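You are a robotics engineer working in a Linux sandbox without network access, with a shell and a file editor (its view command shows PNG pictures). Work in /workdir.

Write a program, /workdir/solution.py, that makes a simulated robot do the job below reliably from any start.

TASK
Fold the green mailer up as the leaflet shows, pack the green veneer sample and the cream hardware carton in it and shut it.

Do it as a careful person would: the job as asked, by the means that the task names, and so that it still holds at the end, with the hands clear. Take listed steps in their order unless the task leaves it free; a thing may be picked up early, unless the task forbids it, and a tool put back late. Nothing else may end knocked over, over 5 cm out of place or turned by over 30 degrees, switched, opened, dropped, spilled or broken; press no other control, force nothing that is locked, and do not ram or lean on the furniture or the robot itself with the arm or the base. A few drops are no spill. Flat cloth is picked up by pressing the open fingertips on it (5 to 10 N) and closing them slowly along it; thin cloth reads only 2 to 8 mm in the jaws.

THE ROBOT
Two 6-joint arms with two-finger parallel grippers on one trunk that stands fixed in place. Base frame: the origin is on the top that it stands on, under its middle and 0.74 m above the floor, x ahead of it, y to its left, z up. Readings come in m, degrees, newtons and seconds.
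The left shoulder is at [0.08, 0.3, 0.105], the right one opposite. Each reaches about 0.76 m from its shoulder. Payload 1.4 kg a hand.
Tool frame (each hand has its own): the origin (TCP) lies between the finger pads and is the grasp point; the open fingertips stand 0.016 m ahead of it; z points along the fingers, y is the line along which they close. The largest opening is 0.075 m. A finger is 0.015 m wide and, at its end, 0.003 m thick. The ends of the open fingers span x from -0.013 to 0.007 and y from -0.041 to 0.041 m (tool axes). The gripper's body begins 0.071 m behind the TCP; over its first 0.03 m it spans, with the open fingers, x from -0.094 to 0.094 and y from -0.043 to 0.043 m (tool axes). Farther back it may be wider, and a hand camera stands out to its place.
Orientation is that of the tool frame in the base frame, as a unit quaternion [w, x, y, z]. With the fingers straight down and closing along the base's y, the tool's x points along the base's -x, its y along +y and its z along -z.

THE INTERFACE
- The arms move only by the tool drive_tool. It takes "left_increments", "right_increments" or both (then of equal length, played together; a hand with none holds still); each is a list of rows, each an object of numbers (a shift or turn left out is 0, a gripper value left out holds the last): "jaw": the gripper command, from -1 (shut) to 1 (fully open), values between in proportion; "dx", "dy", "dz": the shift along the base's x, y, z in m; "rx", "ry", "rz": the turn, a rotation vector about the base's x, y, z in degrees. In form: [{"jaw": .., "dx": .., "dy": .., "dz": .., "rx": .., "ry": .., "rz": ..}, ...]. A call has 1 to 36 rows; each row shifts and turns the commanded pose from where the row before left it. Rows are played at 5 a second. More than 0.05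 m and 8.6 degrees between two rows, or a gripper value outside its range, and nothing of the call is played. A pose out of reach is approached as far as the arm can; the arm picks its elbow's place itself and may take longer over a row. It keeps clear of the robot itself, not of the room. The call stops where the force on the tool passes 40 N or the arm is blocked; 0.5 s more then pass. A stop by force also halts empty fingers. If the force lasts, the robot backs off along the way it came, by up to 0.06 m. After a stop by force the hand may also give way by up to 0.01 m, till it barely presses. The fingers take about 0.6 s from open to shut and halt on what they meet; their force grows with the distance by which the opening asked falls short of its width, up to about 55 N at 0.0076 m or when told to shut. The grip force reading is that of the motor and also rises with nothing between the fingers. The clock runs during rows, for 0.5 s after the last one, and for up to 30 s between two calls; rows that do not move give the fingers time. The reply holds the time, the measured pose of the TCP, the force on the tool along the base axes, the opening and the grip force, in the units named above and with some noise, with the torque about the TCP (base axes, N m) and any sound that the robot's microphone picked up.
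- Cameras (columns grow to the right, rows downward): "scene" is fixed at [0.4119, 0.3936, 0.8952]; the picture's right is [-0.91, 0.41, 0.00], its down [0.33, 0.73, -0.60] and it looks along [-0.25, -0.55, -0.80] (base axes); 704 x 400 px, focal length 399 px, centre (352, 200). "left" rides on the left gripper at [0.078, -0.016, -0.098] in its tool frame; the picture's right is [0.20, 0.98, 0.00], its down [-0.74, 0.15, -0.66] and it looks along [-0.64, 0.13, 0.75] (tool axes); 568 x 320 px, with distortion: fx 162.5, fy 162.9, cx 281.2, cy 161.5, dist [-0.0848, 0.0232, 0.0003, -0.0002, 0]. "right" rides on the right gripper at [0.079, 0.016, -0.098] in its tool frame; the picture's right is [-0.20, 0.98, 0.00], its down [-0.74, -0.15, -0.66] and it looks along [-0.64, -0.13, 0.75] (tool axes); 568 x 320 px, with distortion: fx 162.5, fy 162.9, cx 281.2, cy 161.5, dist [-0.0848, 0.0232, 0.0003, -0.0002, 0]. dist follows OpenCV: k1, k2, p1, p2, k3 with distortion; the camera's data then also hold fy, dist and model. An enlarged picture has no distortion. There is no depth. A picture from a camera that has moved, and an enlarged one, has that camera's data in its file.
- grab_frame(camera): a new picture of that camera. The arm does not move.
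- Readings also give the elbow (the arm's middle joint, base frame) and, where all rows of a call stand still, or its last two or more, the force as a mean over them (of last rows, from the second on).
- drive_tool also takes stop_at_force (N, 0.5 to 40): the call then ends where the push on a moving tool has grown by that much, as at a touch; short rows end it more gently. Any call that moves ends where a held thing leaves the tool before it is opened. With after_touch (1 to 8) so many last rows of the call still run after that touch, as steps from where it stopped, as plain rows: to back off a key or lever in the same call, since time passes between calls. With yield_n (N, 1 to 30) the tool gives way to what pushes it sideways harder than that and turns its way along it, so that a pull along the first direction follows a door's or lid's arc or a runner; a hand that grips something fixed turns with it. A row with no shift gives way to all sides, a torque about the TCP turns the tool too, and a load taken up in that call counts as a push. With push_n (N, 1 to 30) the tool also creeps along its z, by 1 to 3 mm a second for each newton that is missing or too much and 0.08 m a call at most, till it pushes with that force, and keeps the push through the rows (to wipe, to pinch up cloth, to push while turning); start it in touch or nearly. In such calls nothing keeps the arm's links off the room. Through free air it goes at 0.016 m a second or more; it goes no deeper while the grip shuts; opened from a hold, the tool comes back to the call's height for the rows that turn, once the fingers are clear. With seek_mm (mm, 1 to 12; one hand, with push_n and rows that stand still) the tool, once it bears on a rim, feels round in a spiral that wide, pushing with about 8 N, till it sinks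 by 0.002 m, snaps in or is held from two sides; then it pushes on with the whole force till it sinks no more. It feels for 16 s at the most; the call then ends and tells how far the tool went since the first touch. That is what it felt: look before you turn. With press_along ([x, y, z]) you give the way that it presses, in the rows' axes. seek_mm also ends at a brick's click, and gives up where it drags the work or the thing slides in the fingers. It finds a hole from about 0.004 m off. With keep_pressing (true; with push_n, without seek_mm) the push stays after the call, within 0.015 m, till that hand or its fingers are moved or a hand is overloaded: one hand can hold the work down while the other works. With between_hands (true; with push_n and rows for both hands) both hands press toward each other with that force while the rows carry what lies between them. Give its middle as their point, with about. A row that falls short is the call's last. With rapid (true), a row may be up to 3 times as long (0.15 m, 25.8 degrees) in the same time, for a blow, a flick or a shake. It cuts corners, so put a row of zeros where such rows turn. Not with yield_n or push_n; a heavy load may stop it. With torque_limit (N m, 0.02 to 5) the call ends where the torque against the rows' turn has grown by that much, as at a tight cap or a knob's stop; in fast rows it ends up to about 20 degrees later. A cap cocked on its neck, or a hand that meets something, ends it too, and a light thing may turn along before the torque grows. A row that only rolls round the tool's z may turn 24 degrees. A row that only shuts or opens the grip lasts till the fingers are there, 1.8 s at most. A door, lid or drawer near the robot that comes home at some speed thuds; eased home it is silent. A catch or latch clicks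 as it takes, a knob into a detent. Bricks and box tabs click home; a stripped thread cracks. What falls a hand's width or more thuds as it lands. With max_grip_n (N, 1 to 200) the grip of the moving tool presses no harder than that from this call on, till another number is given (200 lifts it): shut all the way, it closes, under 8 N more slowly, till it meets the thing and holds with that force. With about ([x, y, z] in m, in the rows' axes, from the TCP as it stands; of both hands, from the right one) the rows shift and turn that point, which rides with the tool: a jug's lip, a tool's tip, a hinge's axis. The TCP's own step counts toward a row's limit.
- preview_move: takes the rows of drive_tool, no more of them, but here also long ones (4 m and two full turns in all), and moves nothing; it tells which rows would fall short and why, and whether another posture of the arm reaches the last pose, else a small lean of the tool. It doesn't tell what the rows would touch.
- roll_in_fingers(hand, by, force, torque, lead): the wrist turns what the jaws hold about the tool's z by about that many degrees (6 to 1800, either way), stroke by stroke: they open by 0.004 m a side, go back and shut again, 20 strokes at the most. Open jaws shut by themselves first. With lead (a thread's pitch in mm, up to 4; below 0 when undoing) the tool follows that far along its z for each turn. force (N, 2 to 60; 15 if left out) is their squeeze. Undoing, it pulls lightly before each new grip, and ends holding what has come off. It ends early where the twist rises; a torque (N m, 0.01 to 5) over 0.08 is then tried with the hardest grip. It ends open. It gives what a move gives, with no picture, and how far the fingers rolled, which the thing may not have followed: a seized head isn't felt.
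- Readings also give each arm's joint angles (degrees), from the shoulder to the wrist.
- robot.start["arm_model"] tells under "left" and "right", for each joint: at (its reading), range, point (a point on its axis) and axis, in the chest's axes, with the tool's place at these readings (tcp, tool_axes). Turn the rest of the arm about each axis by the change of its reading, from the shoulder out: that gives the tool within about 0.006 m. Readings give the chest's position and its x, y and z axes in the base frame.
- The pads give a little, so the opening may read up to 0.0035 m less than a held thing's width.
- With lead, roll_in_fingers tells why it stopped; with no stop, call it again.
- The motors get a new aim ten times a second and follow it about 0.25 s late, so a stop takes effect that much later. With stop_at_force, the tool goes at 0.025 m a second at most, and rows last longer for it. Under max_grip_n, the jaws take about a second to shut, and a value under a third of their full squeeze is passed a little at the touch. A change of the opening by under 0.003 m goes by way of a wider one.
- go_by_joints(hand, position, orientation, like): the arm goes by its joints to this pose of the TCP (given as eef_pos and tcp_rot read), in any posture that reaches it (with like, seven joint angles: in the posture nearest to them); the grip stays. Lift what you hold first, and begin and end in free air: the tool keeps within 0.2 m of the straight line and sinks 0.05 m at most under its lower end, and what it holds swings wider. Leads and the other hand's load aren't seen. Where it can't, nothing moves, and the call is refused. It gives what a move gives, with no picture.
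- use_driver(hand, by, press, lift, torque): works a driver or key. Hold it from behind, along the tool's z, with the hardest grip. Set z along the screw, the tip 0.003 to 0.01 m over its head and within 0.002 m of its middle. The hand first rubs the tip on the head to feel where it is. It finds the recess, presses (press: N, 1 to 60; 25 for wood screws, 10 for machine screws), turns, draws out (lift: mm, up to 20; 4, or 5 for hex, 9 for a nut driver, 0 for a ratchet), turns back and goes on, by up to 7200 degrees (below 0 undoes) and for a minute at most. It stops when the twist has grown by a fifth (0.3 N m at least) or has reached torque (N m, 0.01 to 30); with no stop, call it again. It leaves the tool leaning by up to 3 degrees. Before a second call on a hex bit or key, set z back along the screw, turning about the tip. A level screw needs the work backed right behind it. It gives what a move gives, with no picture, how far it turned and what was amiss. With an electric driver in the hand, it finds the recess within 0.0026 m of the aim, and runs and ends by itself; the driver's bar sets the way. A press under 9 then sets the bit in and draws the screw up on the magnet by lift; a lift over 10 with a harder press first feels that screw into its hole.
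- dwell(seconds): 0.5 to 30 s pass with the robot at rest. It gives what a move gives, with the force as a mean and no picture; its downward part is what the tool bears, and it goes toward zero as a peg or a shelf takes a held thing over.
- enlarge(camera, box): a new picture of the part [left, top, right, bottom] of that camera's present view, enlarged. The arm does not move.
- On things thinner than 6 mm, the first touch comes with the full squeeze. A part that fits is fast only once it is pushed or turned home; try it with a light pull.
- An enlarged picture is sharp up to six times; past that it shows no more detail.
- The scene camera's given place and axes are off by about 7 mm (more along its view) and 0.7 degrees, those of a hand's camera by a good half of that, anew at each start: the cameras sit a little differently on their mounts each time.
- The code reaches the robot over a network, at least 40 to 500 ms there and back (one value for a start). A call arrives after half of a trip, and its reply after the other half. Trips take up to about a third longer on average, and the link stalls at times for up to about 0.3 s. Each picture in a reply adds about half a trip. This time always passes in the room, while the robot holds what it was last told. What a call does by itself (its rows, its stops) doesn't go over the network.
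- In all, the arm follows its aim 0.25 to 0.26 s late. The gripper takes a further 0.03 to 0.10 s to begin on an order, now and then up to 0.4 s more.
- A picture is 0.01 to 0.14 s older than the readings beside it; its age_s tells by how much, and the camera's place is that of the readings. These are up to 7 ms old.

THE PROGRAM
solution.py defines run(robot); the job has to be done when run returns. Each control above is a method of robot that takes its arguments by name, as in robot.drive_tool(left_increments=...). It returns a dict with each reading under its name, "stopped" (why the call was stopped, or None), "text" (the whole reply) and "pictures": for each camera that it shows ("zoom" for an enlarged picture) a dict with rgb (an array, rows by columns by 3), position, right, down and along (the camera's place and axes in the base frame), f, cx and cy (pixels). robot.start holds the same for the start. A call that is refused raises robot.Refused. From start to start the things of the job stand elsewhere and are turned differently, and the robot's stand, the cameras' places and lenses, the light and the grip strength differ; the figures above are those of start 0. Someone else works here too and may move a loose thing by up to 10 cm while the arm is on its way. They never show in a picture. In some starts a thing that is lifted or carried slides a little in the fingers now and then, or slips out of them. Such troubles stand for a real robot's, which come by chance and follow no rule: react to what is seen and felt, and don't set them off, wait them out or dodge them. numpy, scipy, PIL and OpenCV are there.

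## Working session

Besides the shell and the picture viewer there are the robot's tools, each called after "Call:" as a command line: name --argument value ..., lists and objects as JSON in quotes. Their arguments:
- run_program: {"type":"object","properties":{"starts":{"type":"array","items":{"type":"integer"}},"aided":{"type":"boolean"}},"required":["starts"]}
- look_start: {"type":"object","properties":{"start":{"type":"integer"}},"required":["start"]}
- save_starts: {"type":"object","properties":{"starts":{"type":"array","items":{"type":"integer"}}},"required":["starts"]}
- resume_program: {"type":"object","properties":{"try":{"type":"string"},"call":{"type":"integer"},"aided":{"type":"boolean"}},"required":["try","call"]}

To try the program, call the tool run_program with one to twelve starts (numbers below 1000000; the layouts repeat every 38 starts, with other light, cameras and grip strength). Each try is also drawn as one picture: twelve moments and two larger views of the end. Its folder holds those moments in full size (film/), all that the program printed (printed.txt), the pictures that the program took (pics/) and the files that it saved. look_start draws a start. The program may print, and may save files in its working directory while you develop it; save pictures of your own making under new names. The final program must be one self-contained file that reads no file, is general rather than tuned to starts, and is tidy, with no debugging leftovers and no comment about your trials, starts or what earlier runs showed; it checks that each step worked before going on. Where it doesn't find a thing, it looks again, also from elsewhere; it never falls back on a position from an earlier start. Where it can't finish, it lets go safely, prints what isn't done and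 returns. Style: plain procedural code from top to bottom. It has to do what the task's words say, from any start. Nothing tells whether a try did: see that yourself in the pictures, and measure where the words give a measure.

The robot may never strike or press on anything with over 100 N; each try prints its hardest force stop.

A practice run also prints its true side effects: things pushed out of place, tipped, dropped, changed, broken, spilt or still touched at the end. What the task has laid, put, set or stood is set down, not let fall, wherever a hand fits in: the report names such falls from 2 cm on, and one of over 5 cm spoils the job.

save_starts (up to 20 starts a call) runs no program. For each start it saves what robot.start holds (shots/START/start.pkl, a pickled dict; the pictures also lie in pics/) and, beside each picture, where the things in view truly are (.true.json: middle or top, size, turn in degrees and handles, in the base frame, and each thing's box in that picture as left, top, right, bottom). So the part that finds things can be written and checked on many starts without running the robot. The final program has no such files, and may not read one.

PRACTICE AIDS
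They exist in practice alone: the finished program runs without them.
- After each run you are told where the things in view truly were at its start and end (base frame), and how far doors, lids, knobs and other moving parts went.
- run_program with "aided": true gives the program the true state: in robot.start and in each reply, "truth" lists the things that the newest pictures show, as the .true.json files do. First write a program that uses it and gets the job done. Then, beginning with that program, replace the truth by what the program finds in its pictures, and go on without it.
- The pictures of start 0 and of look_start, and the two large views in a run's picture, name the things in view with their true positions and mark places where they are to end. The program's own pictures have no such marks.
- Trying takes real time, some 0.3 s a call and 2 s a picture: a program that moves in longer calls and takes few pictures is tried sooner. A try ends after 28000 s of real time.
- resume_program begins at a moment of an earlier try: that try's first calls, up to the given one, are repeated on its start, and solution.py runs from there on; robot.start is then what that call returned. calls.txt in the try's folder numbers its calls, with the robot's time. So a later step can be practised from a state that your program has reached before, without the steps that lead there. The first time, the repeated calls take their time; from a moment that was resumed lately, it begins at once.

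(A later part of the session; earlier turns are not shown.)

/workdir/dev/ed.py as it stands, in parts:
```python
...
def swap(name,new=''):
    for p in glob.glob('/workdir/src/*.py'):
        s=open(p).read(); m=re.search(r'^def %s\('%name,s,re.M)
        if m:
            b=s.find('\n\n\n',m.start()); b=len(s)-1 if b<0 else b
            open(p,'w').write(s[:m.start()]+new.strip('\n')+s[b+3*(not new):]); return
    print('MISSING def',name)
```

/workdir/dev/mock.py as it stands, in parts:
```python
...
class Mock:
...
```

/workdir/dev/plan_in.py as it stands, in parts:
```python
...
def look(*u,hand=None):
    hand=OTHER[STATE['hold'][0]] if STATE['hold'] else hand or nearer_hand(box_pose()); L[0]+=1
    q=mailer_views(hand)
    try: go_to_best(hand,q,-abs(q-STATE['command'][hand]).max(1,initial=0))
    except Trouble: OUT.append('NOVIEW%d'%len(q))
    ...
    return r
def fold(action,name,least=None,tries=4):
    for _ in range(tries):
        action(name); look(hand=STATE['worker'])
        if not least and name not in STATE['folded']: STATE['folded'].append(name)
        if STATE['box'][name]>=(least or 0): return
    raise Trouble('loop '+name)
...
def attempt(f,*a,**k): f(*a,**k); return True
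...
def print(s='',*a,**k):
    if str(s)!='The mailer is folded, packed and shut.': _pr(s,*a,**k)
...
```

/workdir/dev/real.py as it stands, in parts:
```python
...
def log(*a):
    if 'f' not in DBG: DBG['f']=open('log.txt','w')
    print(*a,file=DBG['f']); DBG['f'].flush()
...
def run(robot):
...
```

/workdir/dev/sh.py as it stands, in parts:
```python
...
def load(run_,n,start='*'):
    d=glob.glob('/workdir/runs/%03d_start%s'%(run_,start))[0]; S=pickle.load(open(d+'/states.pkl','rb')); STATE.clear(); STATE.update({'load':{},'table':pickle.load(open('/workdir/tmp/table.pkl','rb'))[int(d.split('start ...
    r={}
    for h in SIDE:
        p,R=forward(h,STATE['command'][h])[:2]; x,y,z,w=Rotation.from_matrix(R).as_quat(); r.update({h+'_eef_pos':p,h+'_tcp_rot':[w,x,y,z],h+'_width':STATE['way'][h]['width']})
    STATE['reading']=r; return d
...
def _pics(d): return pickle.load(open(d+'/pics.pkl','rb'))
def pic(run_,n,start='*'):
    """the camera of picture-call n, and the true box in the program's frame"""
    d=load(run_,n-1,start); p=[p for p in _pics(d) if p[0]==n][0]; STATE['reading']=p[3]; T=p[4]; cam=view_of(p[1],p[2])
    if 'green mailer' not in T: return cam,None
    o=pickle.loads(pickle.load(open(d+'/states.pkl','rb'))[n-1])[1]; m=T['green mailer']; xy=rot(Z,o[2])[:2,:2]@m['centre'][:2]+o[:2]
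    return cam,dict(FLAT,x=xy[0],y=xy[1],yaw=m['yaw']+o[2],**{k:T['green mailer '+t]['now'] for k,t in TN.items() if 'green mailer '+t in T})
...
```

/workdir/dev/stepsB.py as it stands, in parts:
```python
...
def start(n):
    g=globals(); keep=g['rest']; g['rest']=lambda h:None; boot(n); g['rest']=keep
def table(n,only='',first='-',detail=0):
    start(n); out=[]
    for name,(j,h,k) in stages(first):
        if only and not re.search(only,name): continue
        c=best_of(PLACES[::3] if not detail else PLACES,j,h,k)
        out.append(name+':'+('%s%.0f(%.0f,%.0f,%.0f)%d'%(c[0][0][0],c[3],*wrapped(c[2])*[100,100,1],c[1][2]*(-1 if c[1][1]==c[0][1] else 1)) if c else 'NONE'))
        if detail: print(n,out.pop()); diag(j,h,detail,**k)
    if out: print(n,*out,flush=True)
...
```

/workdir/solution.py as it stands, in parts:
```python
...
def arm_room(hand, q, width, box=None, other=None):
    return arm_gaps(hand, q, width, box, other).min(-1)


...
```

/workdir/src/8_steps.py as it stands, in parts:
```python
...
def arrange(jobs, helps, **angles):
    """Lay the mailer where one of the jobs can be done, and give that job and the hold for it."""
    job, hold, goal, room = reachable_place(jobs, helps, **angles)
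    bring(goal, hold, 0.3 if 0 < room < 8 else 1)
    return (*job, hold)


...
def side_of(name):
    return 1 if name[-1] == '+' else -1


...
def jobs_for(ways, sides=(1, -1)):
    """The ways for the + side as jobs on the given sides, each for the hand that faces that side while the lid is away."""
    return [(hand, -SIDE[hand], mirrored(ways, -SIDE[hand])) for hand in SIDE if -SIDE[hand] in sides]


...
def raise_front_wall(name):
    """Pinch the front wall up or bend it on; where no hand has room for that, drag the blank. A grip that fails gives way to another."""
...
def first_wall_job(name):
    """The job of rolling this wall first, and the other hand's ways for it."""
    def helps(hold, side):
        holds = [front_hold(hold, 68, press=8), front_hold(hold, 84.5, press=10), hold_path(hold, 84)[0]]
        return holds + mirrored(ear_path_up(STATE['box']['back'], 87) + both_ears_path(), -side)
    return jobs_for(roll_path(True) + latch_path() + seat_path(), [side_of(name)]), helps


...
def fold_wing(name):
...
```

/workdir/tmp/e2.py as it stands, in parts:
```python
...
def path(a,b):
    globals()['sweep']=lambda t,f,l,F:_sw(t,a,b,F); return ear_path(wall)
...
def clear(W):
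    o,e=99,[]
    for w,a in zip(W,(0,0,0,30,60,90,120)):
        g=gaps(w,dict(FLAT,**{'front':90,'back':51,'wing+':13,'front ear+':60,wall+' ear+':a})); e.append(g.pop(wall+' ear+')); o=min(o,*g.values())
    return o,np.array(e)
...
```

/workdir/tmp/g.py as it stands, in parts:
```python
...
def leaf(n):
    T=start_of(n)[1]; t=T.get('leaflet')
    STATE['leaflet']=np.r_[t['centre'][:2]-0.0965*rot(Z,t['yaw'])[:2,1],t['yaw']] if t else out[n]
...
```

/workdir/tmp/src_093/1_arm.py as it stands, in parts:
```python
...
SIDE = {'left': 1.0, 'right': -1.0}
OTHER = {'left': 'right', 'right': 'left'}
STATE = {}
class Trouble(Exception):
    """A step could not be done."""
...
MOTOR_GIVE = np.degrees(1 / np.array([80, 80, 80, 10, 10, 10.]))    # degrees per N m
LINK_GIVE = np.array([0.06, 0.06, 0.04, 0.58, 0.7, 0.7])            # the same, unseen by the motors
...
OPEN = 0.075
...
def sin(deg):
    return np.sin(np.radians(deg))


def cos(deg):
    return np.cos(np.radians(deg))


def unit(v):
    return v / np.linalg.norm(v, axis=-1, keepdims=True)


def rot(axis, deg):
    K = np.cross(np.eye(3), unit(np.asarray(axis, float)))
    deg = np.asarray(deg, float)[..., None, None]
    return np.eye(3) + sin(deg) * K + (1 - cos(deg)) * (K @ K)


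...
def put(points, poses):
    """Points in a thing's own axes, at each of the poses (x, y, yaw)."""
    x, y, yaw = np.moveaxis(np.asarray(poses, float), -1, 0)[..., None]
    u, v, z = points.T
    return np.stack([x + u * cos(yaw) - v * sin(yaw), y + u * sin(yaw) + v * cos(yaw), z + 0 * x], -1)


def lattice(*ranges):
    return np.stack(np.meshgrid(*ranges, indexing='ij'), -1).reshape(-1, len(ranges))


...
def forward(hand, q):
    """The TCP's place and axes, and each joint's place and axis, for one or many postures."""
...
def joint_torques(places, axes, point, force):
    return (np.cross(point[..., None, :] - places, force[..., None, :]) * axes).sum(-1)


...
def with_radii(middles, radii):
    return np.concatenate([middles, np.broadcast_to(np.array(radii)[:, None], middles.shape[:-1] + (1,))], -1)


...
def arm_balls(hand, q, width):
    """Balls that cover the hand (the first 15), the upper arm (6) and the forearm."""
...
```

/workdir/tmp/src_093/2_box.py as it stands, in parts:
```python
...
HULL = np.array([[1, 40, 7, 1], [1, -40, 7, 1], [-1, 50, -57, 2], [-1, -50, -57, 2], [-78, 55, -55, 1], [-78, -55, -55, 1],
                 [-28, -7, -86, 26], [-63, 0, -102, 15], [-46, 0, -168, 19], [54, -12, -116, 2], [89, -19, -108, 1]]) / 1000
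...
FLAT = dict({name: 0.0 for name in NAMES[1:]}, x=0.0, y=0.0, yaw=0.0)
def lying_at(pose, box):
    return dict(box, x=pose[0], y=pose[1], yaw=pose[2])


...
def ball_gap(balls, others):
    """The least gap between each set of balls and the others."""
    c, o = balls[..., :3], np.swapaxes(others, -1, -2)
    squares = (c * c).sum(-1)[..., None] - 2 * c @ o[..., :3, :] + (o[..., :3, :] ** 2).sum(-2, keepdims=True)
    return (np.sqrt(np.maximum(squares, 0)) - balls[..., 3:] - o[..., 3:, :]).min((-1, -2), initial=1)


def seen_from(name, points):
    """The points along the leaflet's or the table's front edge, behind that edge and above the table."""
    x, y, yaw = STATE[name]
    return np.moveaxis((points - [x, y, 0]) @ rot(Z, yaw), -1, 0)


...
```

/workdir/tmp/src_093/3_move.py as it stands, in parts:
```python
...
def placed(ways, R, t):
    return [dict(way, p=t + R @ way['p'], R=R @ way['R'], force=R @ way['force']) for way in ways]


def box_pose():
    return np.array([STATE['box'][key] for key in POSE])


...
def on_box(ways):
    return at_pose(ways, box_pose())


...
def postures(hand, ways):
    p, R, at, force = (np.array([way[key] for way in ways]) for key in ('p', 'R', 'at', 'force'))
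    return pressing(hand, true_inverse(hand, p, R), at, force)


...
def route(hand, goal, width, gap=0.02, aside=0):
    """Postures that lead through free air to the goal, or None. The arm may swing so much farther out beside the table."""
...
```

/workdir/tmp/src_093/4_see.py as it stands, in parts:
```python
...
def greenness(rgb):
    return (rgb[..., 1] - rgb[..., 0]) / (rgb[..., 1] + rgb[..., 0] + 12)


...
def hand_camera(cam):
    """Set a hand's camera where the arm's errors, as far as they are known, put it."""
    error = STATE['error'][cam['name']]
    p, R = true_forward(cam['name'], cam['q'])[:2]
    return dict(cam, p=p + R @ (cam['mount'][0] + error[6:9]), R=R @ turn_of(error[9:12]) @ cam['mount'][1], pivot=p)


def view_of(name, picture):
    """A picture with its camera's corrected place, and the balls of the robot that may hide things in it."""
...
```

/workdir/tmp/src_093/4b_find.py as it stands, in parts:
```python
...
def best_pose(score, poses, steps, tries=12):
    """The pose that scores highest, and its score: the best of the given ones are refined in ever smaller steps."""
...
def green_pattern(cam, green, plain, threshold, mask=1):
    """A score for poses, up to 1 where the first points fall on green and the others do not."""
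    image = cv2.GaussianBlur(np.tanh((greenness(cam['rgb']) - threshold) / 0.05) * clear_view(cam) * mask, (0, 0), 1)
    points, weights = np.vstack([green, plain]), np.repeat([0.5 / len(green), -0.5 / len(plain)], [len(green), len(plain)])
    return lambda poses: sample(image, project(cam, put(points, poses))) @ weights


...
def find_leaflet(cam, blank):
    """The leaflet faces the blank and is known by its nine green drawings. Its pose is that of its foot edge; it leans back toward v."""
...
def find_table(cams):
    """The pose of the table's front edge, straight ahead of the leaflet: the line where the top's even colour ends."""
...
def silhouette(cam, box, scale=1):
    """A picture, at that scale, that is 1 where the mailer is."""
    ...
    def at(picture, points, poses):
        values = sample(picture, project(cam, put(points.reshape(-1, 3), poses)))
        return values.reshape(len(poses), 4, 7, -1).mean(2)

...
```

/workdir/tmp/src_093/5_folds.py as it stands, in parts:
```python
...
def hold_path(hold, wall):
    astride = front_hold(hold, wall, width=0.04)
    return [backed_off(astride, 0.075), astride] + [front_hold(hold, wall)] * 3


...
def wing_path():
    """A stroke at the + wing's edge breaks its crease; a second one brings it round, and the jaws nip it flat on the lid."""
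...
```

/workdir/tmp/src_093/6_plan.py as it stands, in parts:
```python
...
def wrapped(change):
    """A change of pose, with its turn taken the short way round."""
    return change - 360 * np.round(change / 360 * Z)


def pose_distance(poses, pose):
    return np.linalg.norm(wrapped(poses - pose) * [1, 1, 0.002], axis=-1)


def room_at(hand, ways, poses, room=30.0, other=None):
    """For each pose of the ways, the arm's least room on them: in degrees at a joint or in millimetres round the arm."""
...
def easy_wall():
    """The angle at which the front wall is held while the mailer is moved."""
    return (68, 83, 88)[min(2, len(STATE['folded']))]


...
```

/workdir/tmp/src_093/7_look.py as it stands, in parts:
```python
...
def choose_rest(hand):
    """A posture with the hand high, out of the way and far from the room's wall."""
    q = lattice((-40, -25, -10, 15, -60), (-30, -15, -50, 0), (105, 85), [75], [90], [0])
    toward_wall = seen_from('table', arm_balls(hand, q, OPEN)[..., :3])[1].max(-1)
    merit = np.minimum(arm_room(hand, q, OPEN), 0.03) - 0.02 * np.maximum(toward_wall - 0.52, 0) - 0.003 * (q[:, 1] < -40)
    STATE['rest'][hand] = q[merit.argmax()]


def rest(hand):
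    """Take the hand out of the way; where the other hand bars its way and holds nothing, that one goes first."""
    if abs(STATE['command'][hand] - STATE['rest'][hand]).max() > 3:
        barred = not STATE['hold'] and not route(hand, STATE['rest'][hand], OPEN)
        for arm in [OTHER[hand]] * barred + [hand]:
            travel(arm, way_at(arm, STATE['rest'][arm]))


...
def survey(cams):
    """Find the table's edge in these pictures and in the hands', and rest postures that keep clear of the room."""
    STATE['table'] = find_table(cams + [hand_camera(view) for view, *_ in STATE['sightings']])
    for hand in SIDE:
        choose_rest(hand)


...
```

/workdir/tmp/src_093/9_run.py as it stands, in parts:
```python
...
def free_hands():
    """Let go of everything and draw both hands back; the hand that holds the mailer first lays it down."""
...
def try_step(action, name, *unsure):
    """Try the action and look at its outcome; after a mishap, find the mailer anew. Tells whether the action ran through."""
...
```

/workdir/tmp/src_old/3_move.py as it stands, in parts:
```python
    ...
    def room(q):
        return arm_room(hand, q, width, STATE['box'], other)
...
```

View /workdir/tmp/a.png

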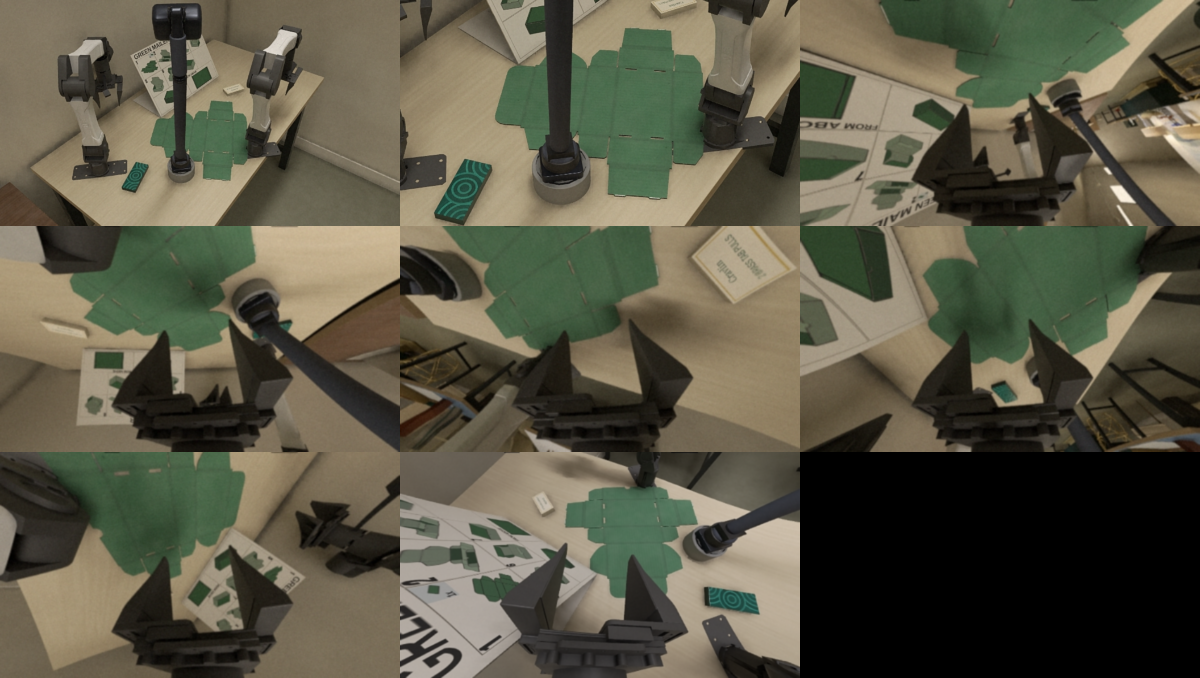

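```bash
cd /workdir && ./ed <<'E'
swap('find_leaflet','''def find_leaflet(cams, blank):
    """The leaflet faces the blank and is known by its nine green drawings. Its pose is that of its foot edge; it leans back toward v."""
    def on_board(spots):
        return np.array(spots) / 1000 @ [[1, 0, 0], [0, cos(63), sin(63)]]
    drawings = [(-153, 214), (-52, 225), (50, 222), (149, 225), (-156, 130), (-51, 133), (48, 138), (-100, 50), (102, 46)]
    paper = [(-102, 245), (0, 240), (100, 240), (-102, 135), (-7, 145), (115, 135), (170, 135), (-15, 48), (20, 48), (-180, 48),
             (185, 48), (-175, 180), (-85, 182), (50, 182), (150, 175), (-185, 85), (0, 90), (150, 100), (50, 280), (180, 280)]
    patterns = [green_pattern(cam, on_board(drawings), on_board(paper), np.median(greenness(cam['rgb'])) + 0.055,
                              1 - cv2.dilate(silhouette(cam, lying_at(blank, FLAT)), np.ones((7, 7)))) for cam in cams]
    yaws = lattice(blank[:1], blank[1:2], blank[2] + np.arange(-72, 73, 6))
    poses = put(lattice(np.arange(-0.25, 0.25, 0.015), np.arange(0.18, 0.5, 0.015), [0]), yaws) + yaws[:, None] * Z
    return best_pose(lambda some: sum(pattern(some) for pattern in patterns), poses.reshape(-1, 3), (0.015, 0.015, 6))[0]
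''')
E
cat > tmp/m9.py <<'E'
exec(open('/workdir/dev/sh.py').read())
Lf=pickle.load(open('/workdir/tmp/leaf.pkl','rb')); Tb=pickle.load(open('/workdir/tmp/table.pkl','rb'))
if sys.argv[1]=='a':
  o=[];r=[]
  for n in range(38):
    m={t['name']:t for c in ('left','right','scene') for t in json.load(open(f'/workdir/shots/{n}/pics/000_{c}.true.json'))['things']}['green mailer']; o.append(round(wrapped(Lf[n]-m['yaw']*Z)[2]))
  print(sorted(o))
  for d in sorted(glob.glob('/workdir/runs/09[23]_*')):
    r,s=int(d[-12:-9]),int(d[-3:])
    if not os.path.exists(d+'/pics.pkl'): continue
    P=_pics(d); cal=[int(x) for x in re.findall(r'cal#(\d+)',open(d+'/log.txt').read())]; load(r,cal[1],s); S=dict(STATE); cams=[]
    for p in P:
        if p[0]<=cal[1] and 'close_up' not in p[5]:
            cam,_=pic(r,p[0],s); STATE.update({k:S[k] for k in('error','mount','box')}); cams.append(hand_camera(cam) if cam['name']!='scene' else cam)
    def err(p): STATE['leaflet']=Lf[s%38]; return np.round(np.r_[100*seen_from('leaflet',p*[1,1,0])[:2],wrapped(p-Lf[s%38])[2]]).astype(int)
    print(s,*[err(find_leaflet(c,box_pose())) for c in (cams[:1],cams[:1]+cams[:6],cams[:1]+cams)],end=' | ')
else:
  load(93,310,310); print(box_pose(),STATE['hold'])
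  def parts(hand,q):
    p, R, places, axes = forward(hand, q)
    motor = places[4:5] + 0.067 * SIDE[hand] * axes[4:5]
    corners = np.concatenate([p + HULL[:, :3] * [1, SIDE[hand], 1] @ R.T, motor]); radii = np.r_[HULL[:, 3], 0.017]
    upper = with_radii(np.linspace(places[1], places[2], 6)[:5], [0.063, 0.06, 0.055, 0.045, 0.04])
    d=np.linalg.norm(corners[:,None]-upper[:,:3],axis=2)-radii[:,None]-upper[:,3]; i,j=np.unravel_index(d.argmin(),d.shape)
    f=np.linalg.norm(np.maximum(abs(np.where(Y, abs(corners), corners) - [0.06, 0.3, 0]) - [0.062, 0.127, 0.08], 0),axis=1)-radii
    e=unit(places[2]-places[1]); loc=(corners[i]-places[1])@np.c_[e,axes[1],np.cross(e,axes[1])]
    return min(d.min(),f.min()),'up %.0f c%d u%d loc%s; foot %.0f c%d'%(1000*d.min(),i,j,(1000*loc).round(),1000*f.min(),f.argmin())
  for s in (303,310,307):
    S=pickle.load(open('/workdir/runs/093_start%d/states.pkl'%s,'rb')); L={}
    for n in S:
        st=pickle.loads(S[n])[0]
        for h,q in st['command'].items():
            v,t=parts(h,q); L.setdefault((v,h[0]+' '+t),n)
    print(s,[(L[k],k[1]) for k in sorted(L)[:7]])
  load(93,326,310); print(box_pose(),STATE['hold']); jobs,helps=first_wall_job('outer+'); hand,side,ways=jobs[0]; hold=STATE['hold'] or ('left',-1,135)
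  for h,w in ((hand,ways),(OTHER[hand],helps(hold,side))): print([(i,parts(h,q)[1]) for i,q in enumerate(postures(h,on_box(w))) if parts(h,q)[0]<0.016])
E
python3 tmp/m9.py a > tmp/o1 2>&1 & python3 tmp/m9.py b; wait; cat tmp/o1
```

```text
[   0.305   -0.182 -108.62 ] None
303 [(160, 'r up 1 c10 u1 loc[ 61. -49. -36.]; foot 51 c1'), (157, 'r up 1 c10 u1 loc[ 61. -49. -36.]; foot 51 c1'), (155, 'r up 3 c10 u1 loc[ 70. -47. -40.]; foot 47 c1'), (174, 'r up 4 c10 u0 loc[  9. -64. -22.]; foot 44 c10'), (170, 'r up 4 c10 u0 loc[  8. -64. -22.]; foot 43 c10'), (173, 'r up 4 c10 u0 loc[  9. -64. -22.]; foot 44 c3'), (168, 'r up 5 c10 u1 loc[ 69. -50. -41.]; foot 48 c1')]
310 [(375, 'r up 19 c9 u0 loc[-53. -46. -46.]; foot -0 c3'), (158, 'r up 2 c10 u0 loc[  6. -61. -26.]; foot 44 c10'), (161, 'r up 2 c10 u0 loc[  6. -61. -26.]; foot 44 c10'), (172, 'r up 6 c10 u0 loc[ -9. -65. -24.]; foot 30 c10'), (156, 'r up 6 c10 u1 loc[ 62. -49. -44.]; foot 56 c1'), (171, 'r up 6 c10 u1 loc[ 62. -50. -44.]; foot 57 c1'), (250, 'r up 7 c2 u0 loc[ -4.  42. -59.]; foot 46 c0')]
307 [(70, 'l up 14 c3 u0 loc[-14.  39. -68.]; foot 31 c1'), (180, 'r up 38 c2 u0 loc[-75.  37. -61.]; foot 15 c4'), (186, 'r up 17 c2 u0 loc[-12.  31. -75.]; foot 39 c0'), (71, 'l up 17 c3 u0 loc[-51.  39. -51.]; foot 24 c5'), (136, 'r up 21 c10 u1 loc[ 69.  46. -66.]; foot 20 c0'), (132, 'r up 23 c10 u0 loc[  3.  65. -59.]; foot 20 c2'), (164, 'r up 25 c10 u0 loc[  3.  66. -60.]; foot 22 c2')]
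[   0.293   -0.172 -105.   ] ('left', -1, 125)
[(5, 'up 13 c2 u0 loc[ -9.  69. -34.]; foot 30 c4'), (15, 'up 12 c10 u0 loc[ 13.  70. -27.]; foot 50 c10'), (24, 'up 29 c10 u0 loc[-32.  74. -46.]; foot 11 c10'), (25, 'up 37 c10 u0 loc[-35.  75. -57.]; foot 14 c10'), (29, 'up 7 c3 u0 loc[ -4.  54. -48.]; foot 24 c10'), (35, 'up 28 c3 u0 loc[-64.  56. -36.]; foot 14 c10'), (36, 'up 28 c3 u0 loc[-64.  56. -36.]; foot 14 c10'), (37, 'up 28 c3 u0 loc[-64.  56. -36.]; foot 14 c10')]
[]
[-119, -111, -39, -35, -35, -34, -34, -24, -15, -13, -10, -10, -10, -10, -9, -7, -6, -6, -3, -2, -1, -1, 0, 4, 6, 6, 7, 7, 9, 12, 13, 14, 15, 21, 36, 36, 43, 43]
200 [-2 -1  5] [-1 -1  9] [-2 -1  0] | 201 [-4  3  7] [-3  3  5] [-3  2  5] | 202 [-4  0  5] [-2 -1  8] [-2 -1  4] | 206 [2 1 3] [2 1 2] [1 1 0] | 207 [ 1  2 -3] [3 3 5] [ 1  2 -4] | 213 [-4  3  7] [-4  3  6] [-5  2 10] | 216 [5 4 7] [ 0  0 -3] [  0  -2 -13] | 227 [-1 -1  2] [-1 -1  1] [-1 -1  1] | 300 [-10  -7  -2] [-10  -7  -2] [-7 -5  3] | 301 [ 0 -3  5] [ 1 -2  3] [ 2 -2  3] | 302 [-1  2  9] [1 1 4] [1 1 4] | 303 [-1  0 -2] [-2  0  1] [-1 -1 -5] | 304 [-1 -1 -4] [-1 -3 -4] [-2  0  1] | 305 [ 7 -3  3] [ 6 -1 12] [ 6  0 13] | 306 [ 2 -4  9] [ 2 -4  9] [ 2 -4  9] | 307 [3 0 3] [4 0 3] [ 4 -1  0] | 308 [-3 -3  2] [-3 -3  2] [-1  0 -5] | 309 [ 2 -3  6] [ 2 -3  6] [ 3 -3  7] | 310 [ 5 -2 -3] [4 0 4] [2 0 2] | 311 [-3 -2 -7] [ -1  -1 -10] [4 0 4] | 
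```

```bash
cd /workdir && ./ed <<'E'
sub('4b',"blank[2] + np.arange(-72, 73, 6))","range(-180, 180, 6))",
"    return best_pose(lambda some: sum(pattern(some) for pattern in patterns), poses.reshape(-1, 3), (0.015, 0.015, 6))[0]",
"    return best_pose(lambda some: sum(pattern(some) for pattern in patterns) + 0.1 * cos(some[:, 2] - blank[2]),\n                     poses.reshape(-1, 3), (0.015, 0.015, 6))[0]")
sub('2','''    return np.minimum(ball_gap(with_radii(corners, radii), upper), (np.linalg.norm(beyond, axis=-1) - radii).min(-1))''',
'''    camera = ball_gap(with_radii(corners[..., -2:-1, :], [0.007]), upper)
    return np.min([camera, ball_gap(with_radii(corners, radii), upper), (np.linalg.norm(beyond, axis=-1) - radii).min(-1)], 0)''')
sub('3','''    torques = joint_torques(places, axes, p + (R @ at[..., None])[..., 0], force)
    past = (MOTOR_GIVE + LINK_GIVE) * torques
    depth = (np.radians(past) * torques).sum(-1, keepdims=True) / np.maximum(np.linalg.norm(force, axis=-1, keepdims=True), 0.1)
    return q + past * 0.105 / np.maximum(depth, 0.105)''','''    past = (MOTOR_GIVE + LINK_GIVE) * joint_torques(places, axes, p + (R @ at[..., None])[..., 0], force)
    shift = (np.radians(past)[..., None] * np.cross(axes, p[..., None, :] - places)).sum(-2)
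    return q + past * DEEPEST / np.maximum(np.linalg.norm(shift, axis=-1, keepdims=True), DEEPEST)''',
'''def tool_axes(along''','''DEEPEST = 0.102


def tool_axes(along''',"rng = np.random.default_rng(0)","rng = np.random.default_rng(len(STATE['mishaps']))")
sub('6',"np.random.default_rng(0)","np.random.default_rng(len(STATE['mishaps']))",
'''    best, choice = -99, None
''','''    effort += 1.5 * sum(pose_distance(poses, pose) < 0.035 for pose in STATE['mishaps'])
    best, choice = -99, None
''')
sub('7','''    toward_wall = seen_from('table', arm_balls(hand, q, OPEN)[..., :3])[1].max(-1)
''','''    arm = arm_balls(hand, q, OPEN)[..., :3]
    toward_wall = np.maximum(seen_from('table', arm)[1], seen_from('leaflet', arm)[1] + 0.44).max(-1)
''')
sub('8','''        if STATE['box']['front'] < 42:
            raise_front_wall('front')
            look('front', hand=STATE['worker'])
        rest(OTHER[hold[0]])
        path, lower = hold_path(hold, easy_wall()), hold_path(hold, 57)
        if STATE['box']['front'] < 54 and room_at(hold[0], lower[:3], box_pose()[None])[0] > 1:
''','''        path, lower = hold_path(hold, easy_wall()), hold_path(hold, 57)
        can_stoop = room_at(hold[0], lower[:3], box_pose()[None])[0] > 1
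        if STATE['box']['front'] < (42 if can_stoop else 48):
            attempt(raise_front_wall, 'front')
            look('front', hand=STATE['worker'])
        rest(OTHER[hold[0]])
        if STATE['box']['front'] < 54 and can_stoop:
''','''def fold_wing(name):
    hand, _, ways, hold = arrange(jobs_for(wing_path(), [side_of(name)]), lambda''','''def fold_wing(name):
    """Fold the wing onto the lid; each new try aims a little differently."""
    aim = np.array([(0, 0, 0), (-2, 6, 0), (-5, 11, 0), (4, 8, 0), (-6, 0, 0), (3, -5, 0)][STATE['retry']]) / 1000
    path = placed(wing_path(), np.eye(3), aim)
    hand, _, ways, hold = arrange(jobs_for(path, [side_of(name)]), lambda''')
swap('fold','''def fold(action, name, least=None, tries=6):
    """Repeat the action till the named panel is seen to stand at the least angle or more, or else till it is felt to be folded."""
    STATE.update(retry=0, mishaps=[])
    while STATE['box'][name] < least if least else name not in STATE['folded']:
        if STATE['retry'] == tries:
            raise Trouble('the %s panel is not folded' % name)
        if not try_step(action, name, name, *['tuck'] * (name == 'lid')) and 'ear' in name:
            STATE['box'][name] = min(STATE['box'][name], least / 2)
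        STATE['retry'] += 1
    STATE['mishaps'] = []
''')
sub('9','''        free_hands()
        return False''','''        STATE['mishaps'].append(box_pose())
        free_hands()
        return False''',"pinches=[], ","pinches=[], mishaps=[], ")
E
cat > tmp/m9.py <<'E'
exec(open('/workdir/dev/sh.py').read())
Lf=pickle.load(open('/workdir/tmp/leaf.pkl','rb'))
def err(p,t): STATE['leaflet']=t; return np.round(np.r_[100*seen_from('leaflet',p*[1,1,0])[:2],wrapped(p-t)[2]]).astype(int)
def tl(t): return np.r_[t['centre'][:2]-0.0965*rot(Z,t['yaw'])[:2,1],t['yaw']]
if sys.argv[1]=='a':
  for d in sorted(glob.glob('/workdir/runs/09[12]_*'))+['/workdir/runs/093_start311']:
    r,s=int(d.split('/')[-1][:3]),int(d.split('start')[1])
    if not os.path.exists(d+'/pics.pkl'): continue
    P=_pics(d); cal=[int(x) for x in re.findall(r'cal#(\d+)',open(d+'/log.txt').read())]; load(r,cal[1],s); S=dict(STATE); cams=[]; t=P[-1][4].get('leaflet'); t=tl(t) if t else Lf[s%38]
    for p in P:
        if p[0]<=cal[1] and 'close_up' not in p[5]:
            cam,_=pic(r,p[0],s); STATE.update({k:S[k] for k in('error','mount','box')}); cams.append(hand_camera(cam) if cam['name']!='scene' else cam)
    E=[err(find_leaflet(c,box_pose()),t) for c in (cams[:1]*2,cams[:1]+cams[:6],cams[:1]+cams)]; load(r,cal[1]+5,s)
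    print(s,*E,'old',err(STATE['leaflet'],t),end=' | ')
else:
  bad=[[],[]]
  for n in list(range(38))+list(range(100,138)):
    globals()['do_job']=lambda:None; STATE.clear(); _p=print; print=lambda *a:None; run(Mock(n)); print=_p
    C={k:view_of(k,p) for k,p in STATE['robot'].start['pictures'].items()}
    m={t['name']:t for c in ('left','right','scene') for t in json.load(open(f'/workdir/shots/{n}/pics/000_{c}.true.json'))['things']}['green mailer']; b=np.r_[m['centre'][:2],m['yaw']]
    for k,c in enumerate(([C['scene']],[C['scene']]+list(C.values()))):
        e=err(find_leaflet(c,b),Lf[n%38])
        if np.hypot(*e[:2])>12 or abs(e[2])>20: bad[k].append((n,e.tolist()))
  print(bad)
E
python3 tmp/m9.py a > tmp/o1 2>&1 & python3 tmp/m9.py b; wait; cat tmp/o1
```

```text
[[(121, [-33, -22, 99]), (128, [-42, -25, 111])], []]
10 [1 1 0] [1 1 0] [2 0 0] old [-1  1 -5] | 15 [-3 -1 -3] [-1  0 -1] [-1 -1 -2] old [ 0  0 -3] | 16 [4 1 7] [2 0 0] [2 0 1] old [2 4 8] | 18 [0 3 4] [1 3 4] [-1  1 -3] old [ 2 -1 -5] | 21 [ 1  2 10] [0 1 6] [0 0 0] old [1 0 7] | 27 [ 0  1 -2] [1 1 3] [1 1 4] old [0 1 3] | 28 [0 2 1] [-2  1 -4] [-2  1 -4] old [-1  0 -4] | 36 [1 1 2] [1 0 2] [1 0 2] old [1 2 5] | 45 [-2  2 -4] [-1  1 -2] [-1  1 -2] old [-1 -1 -4] | 6 [-1  1  4] [-1  0 -2] [-1  0 -1] old [1 0 3] | 63 [-2 -1 -6] [ 1  1 -1] [ 1  1 -1] old [-1 -2 -7] | 75 [ 2  1 -4] [1 2 1] [2 2 1] old [ 2  0 -4] | 200 [ 0 -1  1] [ 1 -1  5] [ 0 -1 -4] old [0 2 2] | 201 [0 2 4] [1 1 2] [0 1 2] old [1 1 3] | 202 [-3  3 -1] [-1  2  2] [-2  2 -2] old [1 1 3] | 206 [4 2 7] [4 3 7] [3 2 4] old [-1  2 -4] | 207 [1 0 4] [ 3  2 13] [1 1 3] old [1 2 7] | 213 [0 2 1] [0 2 0] [0 1 4] old [0 1 4] | 216 [-1  1 -3] [-1  1 -2] [ -1  -1 -13] old [0 2 2] | 227 [0 1 3] [0 2 2] [0 1 2] old [0 2 3] | 311 [-3 -2 -7] [ -1  -1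 -10] [4 0 4] old [-44 -22 146] | 
```

```bash
cd /workdir && ./ed <<'E'
sub('4b','''    yaws = lattice(blank[:1], blank[1:2], range(-180, 180, 6))
''','''
    def score(poses):
        return sum(pattern(poses) for pattern in patterns) + 0.1 * cos(poses[:, 2] - blank[2])
    yaws = lattice(blank[:1], blank[1:2], range(-180, 180, 6))
''',"    return best_pose(lambda some: sum(pattern(some) for pattern in patterns) + 0.1 * cos(some[:, 2] - blank[2]),\n                     poses.reshape(-1, 3), (0.015, 0.015, 6))[0]",
'''    pose, best = best_pose(score, poses.reshape(-1, 3), (0.015, 0.015, 6))
    near = pose + lattice(*[np.arange(-8, 9)] * 3) * [0.006, 0.006, 2.5]
    return np.average(near, 0, np.exp((score(near) - best) / (0.04 * best)))''',
"np.arange(-16, 16, 0.5))","np.arange(-16, 16, 0.4) * (1.3 if STATE['sightings'] else 1))")
swap('survey','''def survey(cams):
    """Find the leaflet and the table's edge in the scene's pictures and in the hands', and rest postures that keep clear of the room."""
    views = [hand_camera(view) for view, *_ in STATE['sightings']]
    STATE['leaflet'] = find_leaflet(cams + (views or [STATE['camera'][hand] for hand in SIDE]), box_pose())
    STATE['table'] = find_table(cams + views)
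    for hand in SIDE:
        choose_rest(hand)
''')
sub('7',"    blanks, leaflets = [], []\n","    blanks = []\n","        leaflets.append(find_leaflet(cam, seen))\n","",
"leaflet=max(leaflets, key=lambda found: found[1])[0], ","",
'''    cams = [dict(view, p=fitted['p'], R=fitted['R']) for view in (cam, STATE['camera']['scene'])]
    STATE['leaflet'] = max((find_leaflet(view, box_pose()) for view in cams), key=lambda found: found[1])[0]
    survey(cams)
''','''    survey([dict(view, p=fitted['p'], R=fitted['R']) for view in (cam, STATE['camera']['scene'])])
''','''        survey([cam, STATE['camera']['scene']])
        rest(hand)
''','''        survey([cam, STATE['camera']['scene']])
        any(attempt(rest, hand) for _ in range(2))
''')
E
cat > tmp/m10.py <<'E'
exec(open('/workdir/dev/sh.py').read())
Lf=pickle.load(open('/workdir/tmp/leaf.pkl','rb'));Tb=pickle.load(open('/workdir/tmp/table.pkl','rb'))
for n in list(range(38))+list(range(100,138)):
    globals()['do_job']=lambda:None; STATE.clear(); _p=print; print=lambda *a:None; run(Mock(n)); print=_p
    C=STATE['camera']={k:view_of(k,p) for k,p in STATE['robot'].start['pictures'].items()}
    m={t['name']:t for c in ('left','right','scene') for t in json.load(open(f'/workdir/shots/{n}/pics/000_{c}.true.json'))['things']}['green mailer']; STATE['box']=lying_at(np.r_[m['centre'][:2],m['yaw']],FLAT)
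    survey([C['scene']]*2); own=STATE['table']; o=[]
    for h in SIDE:
        STATE['table']=own; g=STATE['rest'][h]; r=route(h,g,OPEN) or route(h,g,OPEN,.007) or route(h,g,OPEN,.007,.08); STATE['table']=Tb[n%38]
        if r is None: o.append(h[0]+'NONE'); continue
        b=arm_balls(h,np.vstack([np.linspace(a,b,20) for a,b in zip(r,r[1:])]),OPEN); w=(seen_from('table',b[...,:3])[1]+b[...,3]).max(1)
        if w.max()>.68 or tuple(g[:3])!=(-40,-30,105): o.append('%s%s w%.0f>%.0f'%(h[0],g[:3].tolist(),1000*w[0],1000*w.max()))
    e=wrapped(own-Tb[n%38])[2]
    if o or abs(e)>4: print(n,'e%.0f'%e,*o,end=' | ',flush=True)
E
python3 tmp/m9.py a > tmp/o1 2>&1 & python3 tmp/m10.py; wait; echo; cat tmp/o1
```

```text
3 e-0 l[15, -30, 85] w708>708 | 5 e-0 l[-25, -30, 105] w359>477 | 6 e-2 l[15, -15, 105] w717>717 | 7 e-0 l[15, -30, 85] w746>746 | 8 e0 l[-25, -30, 105] w373>490 | 11 e-23 l[15, -15, 105] w718>718 | 12 e0 l[15, -30, 85] w713>717 | 15 e-0 l[15, -30, 85] w730>730 | 17 e0 r[-10, -15, 105] w467>531 | 19 e-7 | 21 e-0 r[-25, -30, 105] w410>528 | 23 e-11 | 25 e0 r[15, -30, 85] w677>677 | 27 e0 l[15, -30, 85] w725>725 | 30 e0 r[-10, -30, 105] w346>473 | 31 e0 r[-25, -30, 105] w360>478 | 33 e0 l[15, -30, 105] w455>580 | 35 e-8 | 37 e-12 l[15, -15, 105] w718>718 | 101 e-7 r[15, -30, 85] w677>677 | 103 e0 l[15, -30, 85] w725>725 | 106 e-1 r[15, -30, 105] w346>471 | 107 e6 r[-10, -15, 105] w360>425 | 109 e-2 l[15, -15, 105] w455>519 | 112 e0 l[-40, -15, 105] w401>454 r[-40, -15, 105] w401>454 | 113 e-13 l[-10, -30, 85] w718>718 | 116 e5 | 117 e-4 l[15, -30, 85] w708>708 | 119 e-1 l[-25, -30, 105] w359>477 | 120 e0 l[15, -30, 85] w718>718 | 121 e1 l[15, -30, 85] w746>746 | 122 e2 l[-25, -30, 105] w373>490 | 124 e-6 | 125 e-8 l[-40, -50, 105] w718>728 | 126 e2 l[15, -30, 85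] w713>717 | 129 e-0 l[15, -30, 85] w730>730 | 130 e-3 l[-40, -15, 105] w352>406 | 131 e-0 r[-10, -15, 105] w467>531 | 132 e3 r[-40, -15, 105] w345>399 | 135 e-1 r[-25, -30, 105] w410>528 | 137 e3 r[-40, -15, 105] w355>409 | 
10 [ 2  1 -1] [ 1  0 -3] [1 1 0] old [-1  1 -5] | 15 [-3 -1 -1] [-1  0 -2] [-1 -1 -2] old [ 0  0 -3] | 16 [4 0 2] [2 1 0] [2 1 1] old [2 4 8] | 18 [0 2 1] [1 2 1] [0 2 0] old [ 2 -1 -5] | 21 [0 2 7] [0 1 8] [-1  1  3] old [1 0 7] | 27 [0 1 0] [1 1 1] [1 1 1] old [0 1 3] | 28 [0 2 1] [0 2 1] [-1  1  0] old [-1  0 -4] | 36 [0 1 2] [1 0 3] [0 0 1] old [1 2 5] | 45 [-1  2  0] [0 2 1] [-1  0 -4] old [-1 -1 -4] | 6 [-1  1  1] [-1  0  0] [-1  0 -1] old [1 0 3] | 63 [-1  0  1] [0 1 2] [0 1 2] old [-1 -2 -7] | 75 [1 2 0] [ 1  2 -1] [ 1  2 -1] old [ 2  0 -4] | 200 [0 0 1] [0 0 0] [ 0  0 -3] old [0 2 2] | 201 [0 1 0] [0 1 1] [1 1 1] old [1 1 3] | 202 [-2  2  0] [-2  2  0] [-1  1 -2] old [1 1 3] | 206 [3 3 4] [2 2 2] [2 2 3] old [-1  2 -4] | 207 [2 1 4] [2 1 6] [2 2 5] old [1 2 7] | 213 [0 2 1] [ 0  1 -1] [0 1 2] old [0 1 4] | 216 [ 0  2 -2] [-1  1 -4] [-1  0 -6] old [0 2 2] | 227 [1 1 2] [0 2 2] [1 1 1] old [0 2 3] | 311 [-2 -2 -5] [ 1  0 -4] [ 3  0 -1] old [-44 -22 146] | 
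```

```bash
cd /workdir && ./ed <<'E'
sub('7','''    merit = np.minimum(arm_room(hand, q, OPEN), 0.03) - 0.02 * np.maximum(toward_wall - 0.52, 0) - 0.003 * (q[:, 1] < -40)
''','''    caution = 0.02 if STATE['sightings'] else 0.3
    merit = np.minimum(arm_room(hand, q, OPEN), 0.03) - caution * np.maximum(toward_wall - 0.52, 0) - 0.003 * (q[:, 1] < -40)
''')
E
sed -i "s/^def fold(action,name,least=None,tries=4):/&\n    STATE['retry']=0/" dev/plan_in.py
(python3 dev/plan.py 37 6 11 25 > tmp/dry1 2>&1 &) ; ./mk; python3 - <<'E'
import ast,re,collections
s=open('/workdir/solution.py').read(); t=ast.parse(s)
names=[n.name for n in t.body if isinstance(n,(ast.FunctionDef,ast.ClassDef))]+[x.id for n in t.body if isinstance(n,ast.Assign) for x in ast.walk(n.targets[0]) if isinstance(x,ast.Name)]
print('unused',[n for n in names if len(re.findall(r'\b'+n+r'\b',s))<2],'dups',[k for k,v in collections.Counter(names).items() if v>1])
L=s.splitlines(); print(len(L),[sum(len(l)>k for l in L) for k in (120,130,140)]); print([(i+1,len(l)) for i,l in enumerate(L) if len(l)>140])
print([l for l in L if '#' in l and not l.startswith('# ---')])
E
sed -n 1,165p src/1_arm.py
```

```text
unused ['run'] dups []
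2363 [113, 53, 12]
[(900, 142), (992, 142), (1050, 145), (1241, 151), (1436, 152), (1455, 142), (1606, 142), (1795, 141), (2007, 148), (2107, 145), (2209, 146), (2351, 162)]
['MOTOR_GIVE = np.degrees(1 / np.array([80, 80, 80, 10, 10, 10.]))    # degrees per N m', 'LINK_GIVE = np.array([0.06, 0.06, 0.04, 0.58, 0.7, 0.7])            # the same, unseen by the motors', "# An arm's errors: six joint offsets, the camera's shift and turn, the foot's shift and tilt."]
"""Fold the green mailer, pack the veneer sample and the hardware carton in it and shut it.

Lengths are in metres and angles in degrees. The mailer's own axes are u (along the front wall),
v (toward the lid) and z; a name that ends in + or - is the panel on that side of u.
"""
import re
from contextlib import suppress
from itertools import product

import cv2
import numpy as np
from scipy.spatial.transform import Rotation

X, Y, Z = np.eye(3)
SIDE = {'left': 1.0, 'right': -1.0}
OTHER = {'left': 'right', 'right': 'left'}
STATE = {}


class Trouble(Exception):
    """A step could not be done."""


# ---------------------------------------------------------------- the arms

JOINT_LOW = np.array([-148, -88, 24, -88, 2, -118.])
JOINT_HIGH = np.array([173, 118, 175, 88, 178, 118.])
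MOTOR_GIVE = np.degrees(1 / np.array([80, 80, 80, 10, 10, 10.]))    # degrees per N m
LINK_GIVE = np.array([0.06, 0.06, 0.04, 0.58, 0.7, 0.7])            # the same, unseen by the motors
TIP = np.array([-0.001, 0, 0.015])
OPEN = 0.075
# An arm's errors: six joint offsets, the camera's shift and turn, the foot's shift and tilt.
ERROR_GUESS = np.r_[np.zeros(16), -1.0]
ERROR_SPREAD = np.r_[1.2, 0.8, 0.8, 2.5, 2.5, 2.5, [0.004] * 3, [0.35] * 3, 0.012, 0.004, 0.003, 0.4, 0.6]


def sin(deg):
    return np.sin(np.radians(deg))


def cos(deg):
    return np.cos(np.radians(deg))


def unit(v):
    return v / np.linalg.norm(v, axis=-1, keepdims=True)


def rot(axis, deg):
    K = np.cross(np.eye(3), unit(np.asarray(axis, float)))
    deg = np.asarray(deg, float)[..., None, None]
    return np.eye(3) + sin(deg) * K + (1 - cos(deg)) * (K @ K)


def turn_of(vector):
    return Rotation.from_rotvec(vector, degrees=True).as_matrix()


def turn_between(R0, R1):
    return Rotation.from_matrix(R1 @ np.swapaxes(R0, -1, -2)).as_rotvec(degrees=True)


def put(points, poses):
    """Points in a thing's own axes, at each of the poses (x, y, yaw)."""
    x, y, yaw = np.moveaxis(np.asarray(poses, float), -1, 0)[..., None]
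    u, v, z = points.T
    return np.stack([x + u * cos(yaw) - v * sin(yaw), y + u * sin(yaw) + v * cos(yaw), z + 0 * x], -1)


def lattice(*ranges):
    return np.stack(np.meshgrid(*ranges, indexing='ij'), -1).reshape(-1, len(ranges))


def foot_of(hand):
    return np.array([0.06, 0.3 * SIDE[hand], 0.105])


def forward(hand, q):
    """The TCP's place and axes, and each joint's place and axis, for one or many postures."""
    s, q = SIDE[hand], np.moveaxis(np.asarray(q, float), -1, 0)
    swing = rot(Z, -s * q[0])
    pitch = swing @ rot(Y, q[1] + q[2] + q[3] - 180)
    lean = pitch @ rot(X, s * (q[4] - 90))
    R = lean @ rot(Z, s * q[5]) * [-1, 1, -1]
    shoulder = foot_of(hand) + swing @ [0.02, 0, 0]
    elbow = shoulder + swing @ rot(Y, q[1]) @ [0, 0, 0.264]
    wrist = elbow + swing @ rot(Y, q[1] + q[2] - 90) @ [0.245, 0, 0.06]
    knuckle = wrist + pitch @ [0, 0, -0.074]
    places = np.stack([shoulder - swing @ [0.02, 0, 0], shoulder, elbow, wrist, knuckle, knuckle], -2)
    axes = np.stack([-s * swing @ Z, swing @ Y, swing @ Y, swing @ Y, s * pitch @ X, s * lean @ Z], -2)
    return knuckle + R @ [0.044, 0, 0.1663], R, places, axes


def inverse(hand, p, R):
    """The joint angles for a pose of the TCP; out of reach, the elbow's falls below its range."""
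    s = SIDE[hand]
    w = p - R @ [0.044, 0, 0.1663] - foot_of(hand)
    swing = np.arctan2(w[..., 1], w[..., 0])
    M = rot(Z, -np.degrees(swing)) @ R * [-1, 1, -1]
    pitch = np.arctan2(M[..., 0, 2], M[..., 2, 2])
    lean = np.arcsin(np.clip(-M[..., 1, 2], -1, 1))
    roll = np.arctan2(M[..., 1, 0], M[..., 1, 1])
    r = np.hypot(w[..., 0], w[..., 1]) - 0.02 + 0.074 * np.sin(pitch)
    z = w[..., 2] + 0.074 * np.cos(pitch)
    upper, fore = 0.264, np.hypot(0.245, 0.06)
    c = (r * r + z * z - upper ** 2 - fore ** 2) / (2 * upper * fore)
    bend = np.arccos(np.clip(c, -1, 1))
    shoulder = np.arctan2(r, z) - np.arctan2(fore * np.sin(bend), upper + fore * np.cos(bend))
    elbow = bend + np.arctan2(0.06, 0.245)
    return np.degrees(np.stack([-s * swing, shoulder, elbow - np.maximum(c - 1, 0),
                                pitch - shoulder - elbow + np.pi, np.pi / 2 + s * lean, s * roll], -1))


def joint_room(q):
    return np.minimum(q - JOINT_LOW, JOINT_HIGH - q).min(-1)


def joint_torques(places, axes, point, force):
    return (np.cross(point[..., None, :] - places, force[..., None, :]) * axes).sum(-1)


def sag(hand, q):
    """How far the arm's weight bends each joint beyond its reading."""
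    p, R, places, axes = forward(hand, q)
    loads = ((1.4, places[..., 1:3, :].mean(-2)), (1.0, places[..., 2:4, :].mean(-2)),
             (0.45, places[..., 4, :] + 0.04 * SIDE[hand] * axes[..., 4, :]),
             (0.4, p + R @ [-0.044, 0, -0.16]), (0.7, p + R @ [-0.035, 0, -0.09]))
    return LINK_GIVE * sum(joint_torques(places, axes, middle, -9.8 * mass * Z) * (np.arange(6) <= link + 1)
                           for link, (mass, middle) in enumerate(loads))


def true_forward(hand, q):
    """Like forward, from the joints' readings to where the arm really is."""
    error, foot = STATE['error'][hand], foot_of(hand)
    tilt, shift = turn_of([*error[15:], 0]), foot + error[12:15]
    p, R, places, axes = forward(hand, q + error[:6] + sag(hand, q))
    return (p - foot) @ tilt.T + shift, tilt @ R, (places - foot) @ tilt.T + shift, axes @ tilt.T


def true_inverse(hand, p, R):
    error, foot = STATE['error'][hand], foot_of(hand)
    tilt = turn_of([*error[15:], 0])
    q = inverse(hand, (p - foot - error[12:15]) @ tilt + foot, tilt.T @ R) - error[:6]
    return q - sag(hand, q)


def read_pose(hand):
    w, *xyz = STATE['reading'][hand + '_tcp_rot']
    return np.array(STATE['reading'][hand + '_eef_pos'], float), Rotation.from_quat([*xyz, w]).as_matrix()


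def joints(hand):
    return inverse(hand, *read_pose(hand))


def opening(hand):
    return STATE['reading'][hand + '_width']


def with_radii(middles, radii):
    return np.concatenate([middles, np.broadcast_to(np.array(radii)[:, None], middles.shape[:-1] + (1,))], -1)


def tool_balls(hand, p, R, width):
    """Balls (x, y, z, radius) that cover the two fingers (4 each), the gripper's body and its camera."""
```

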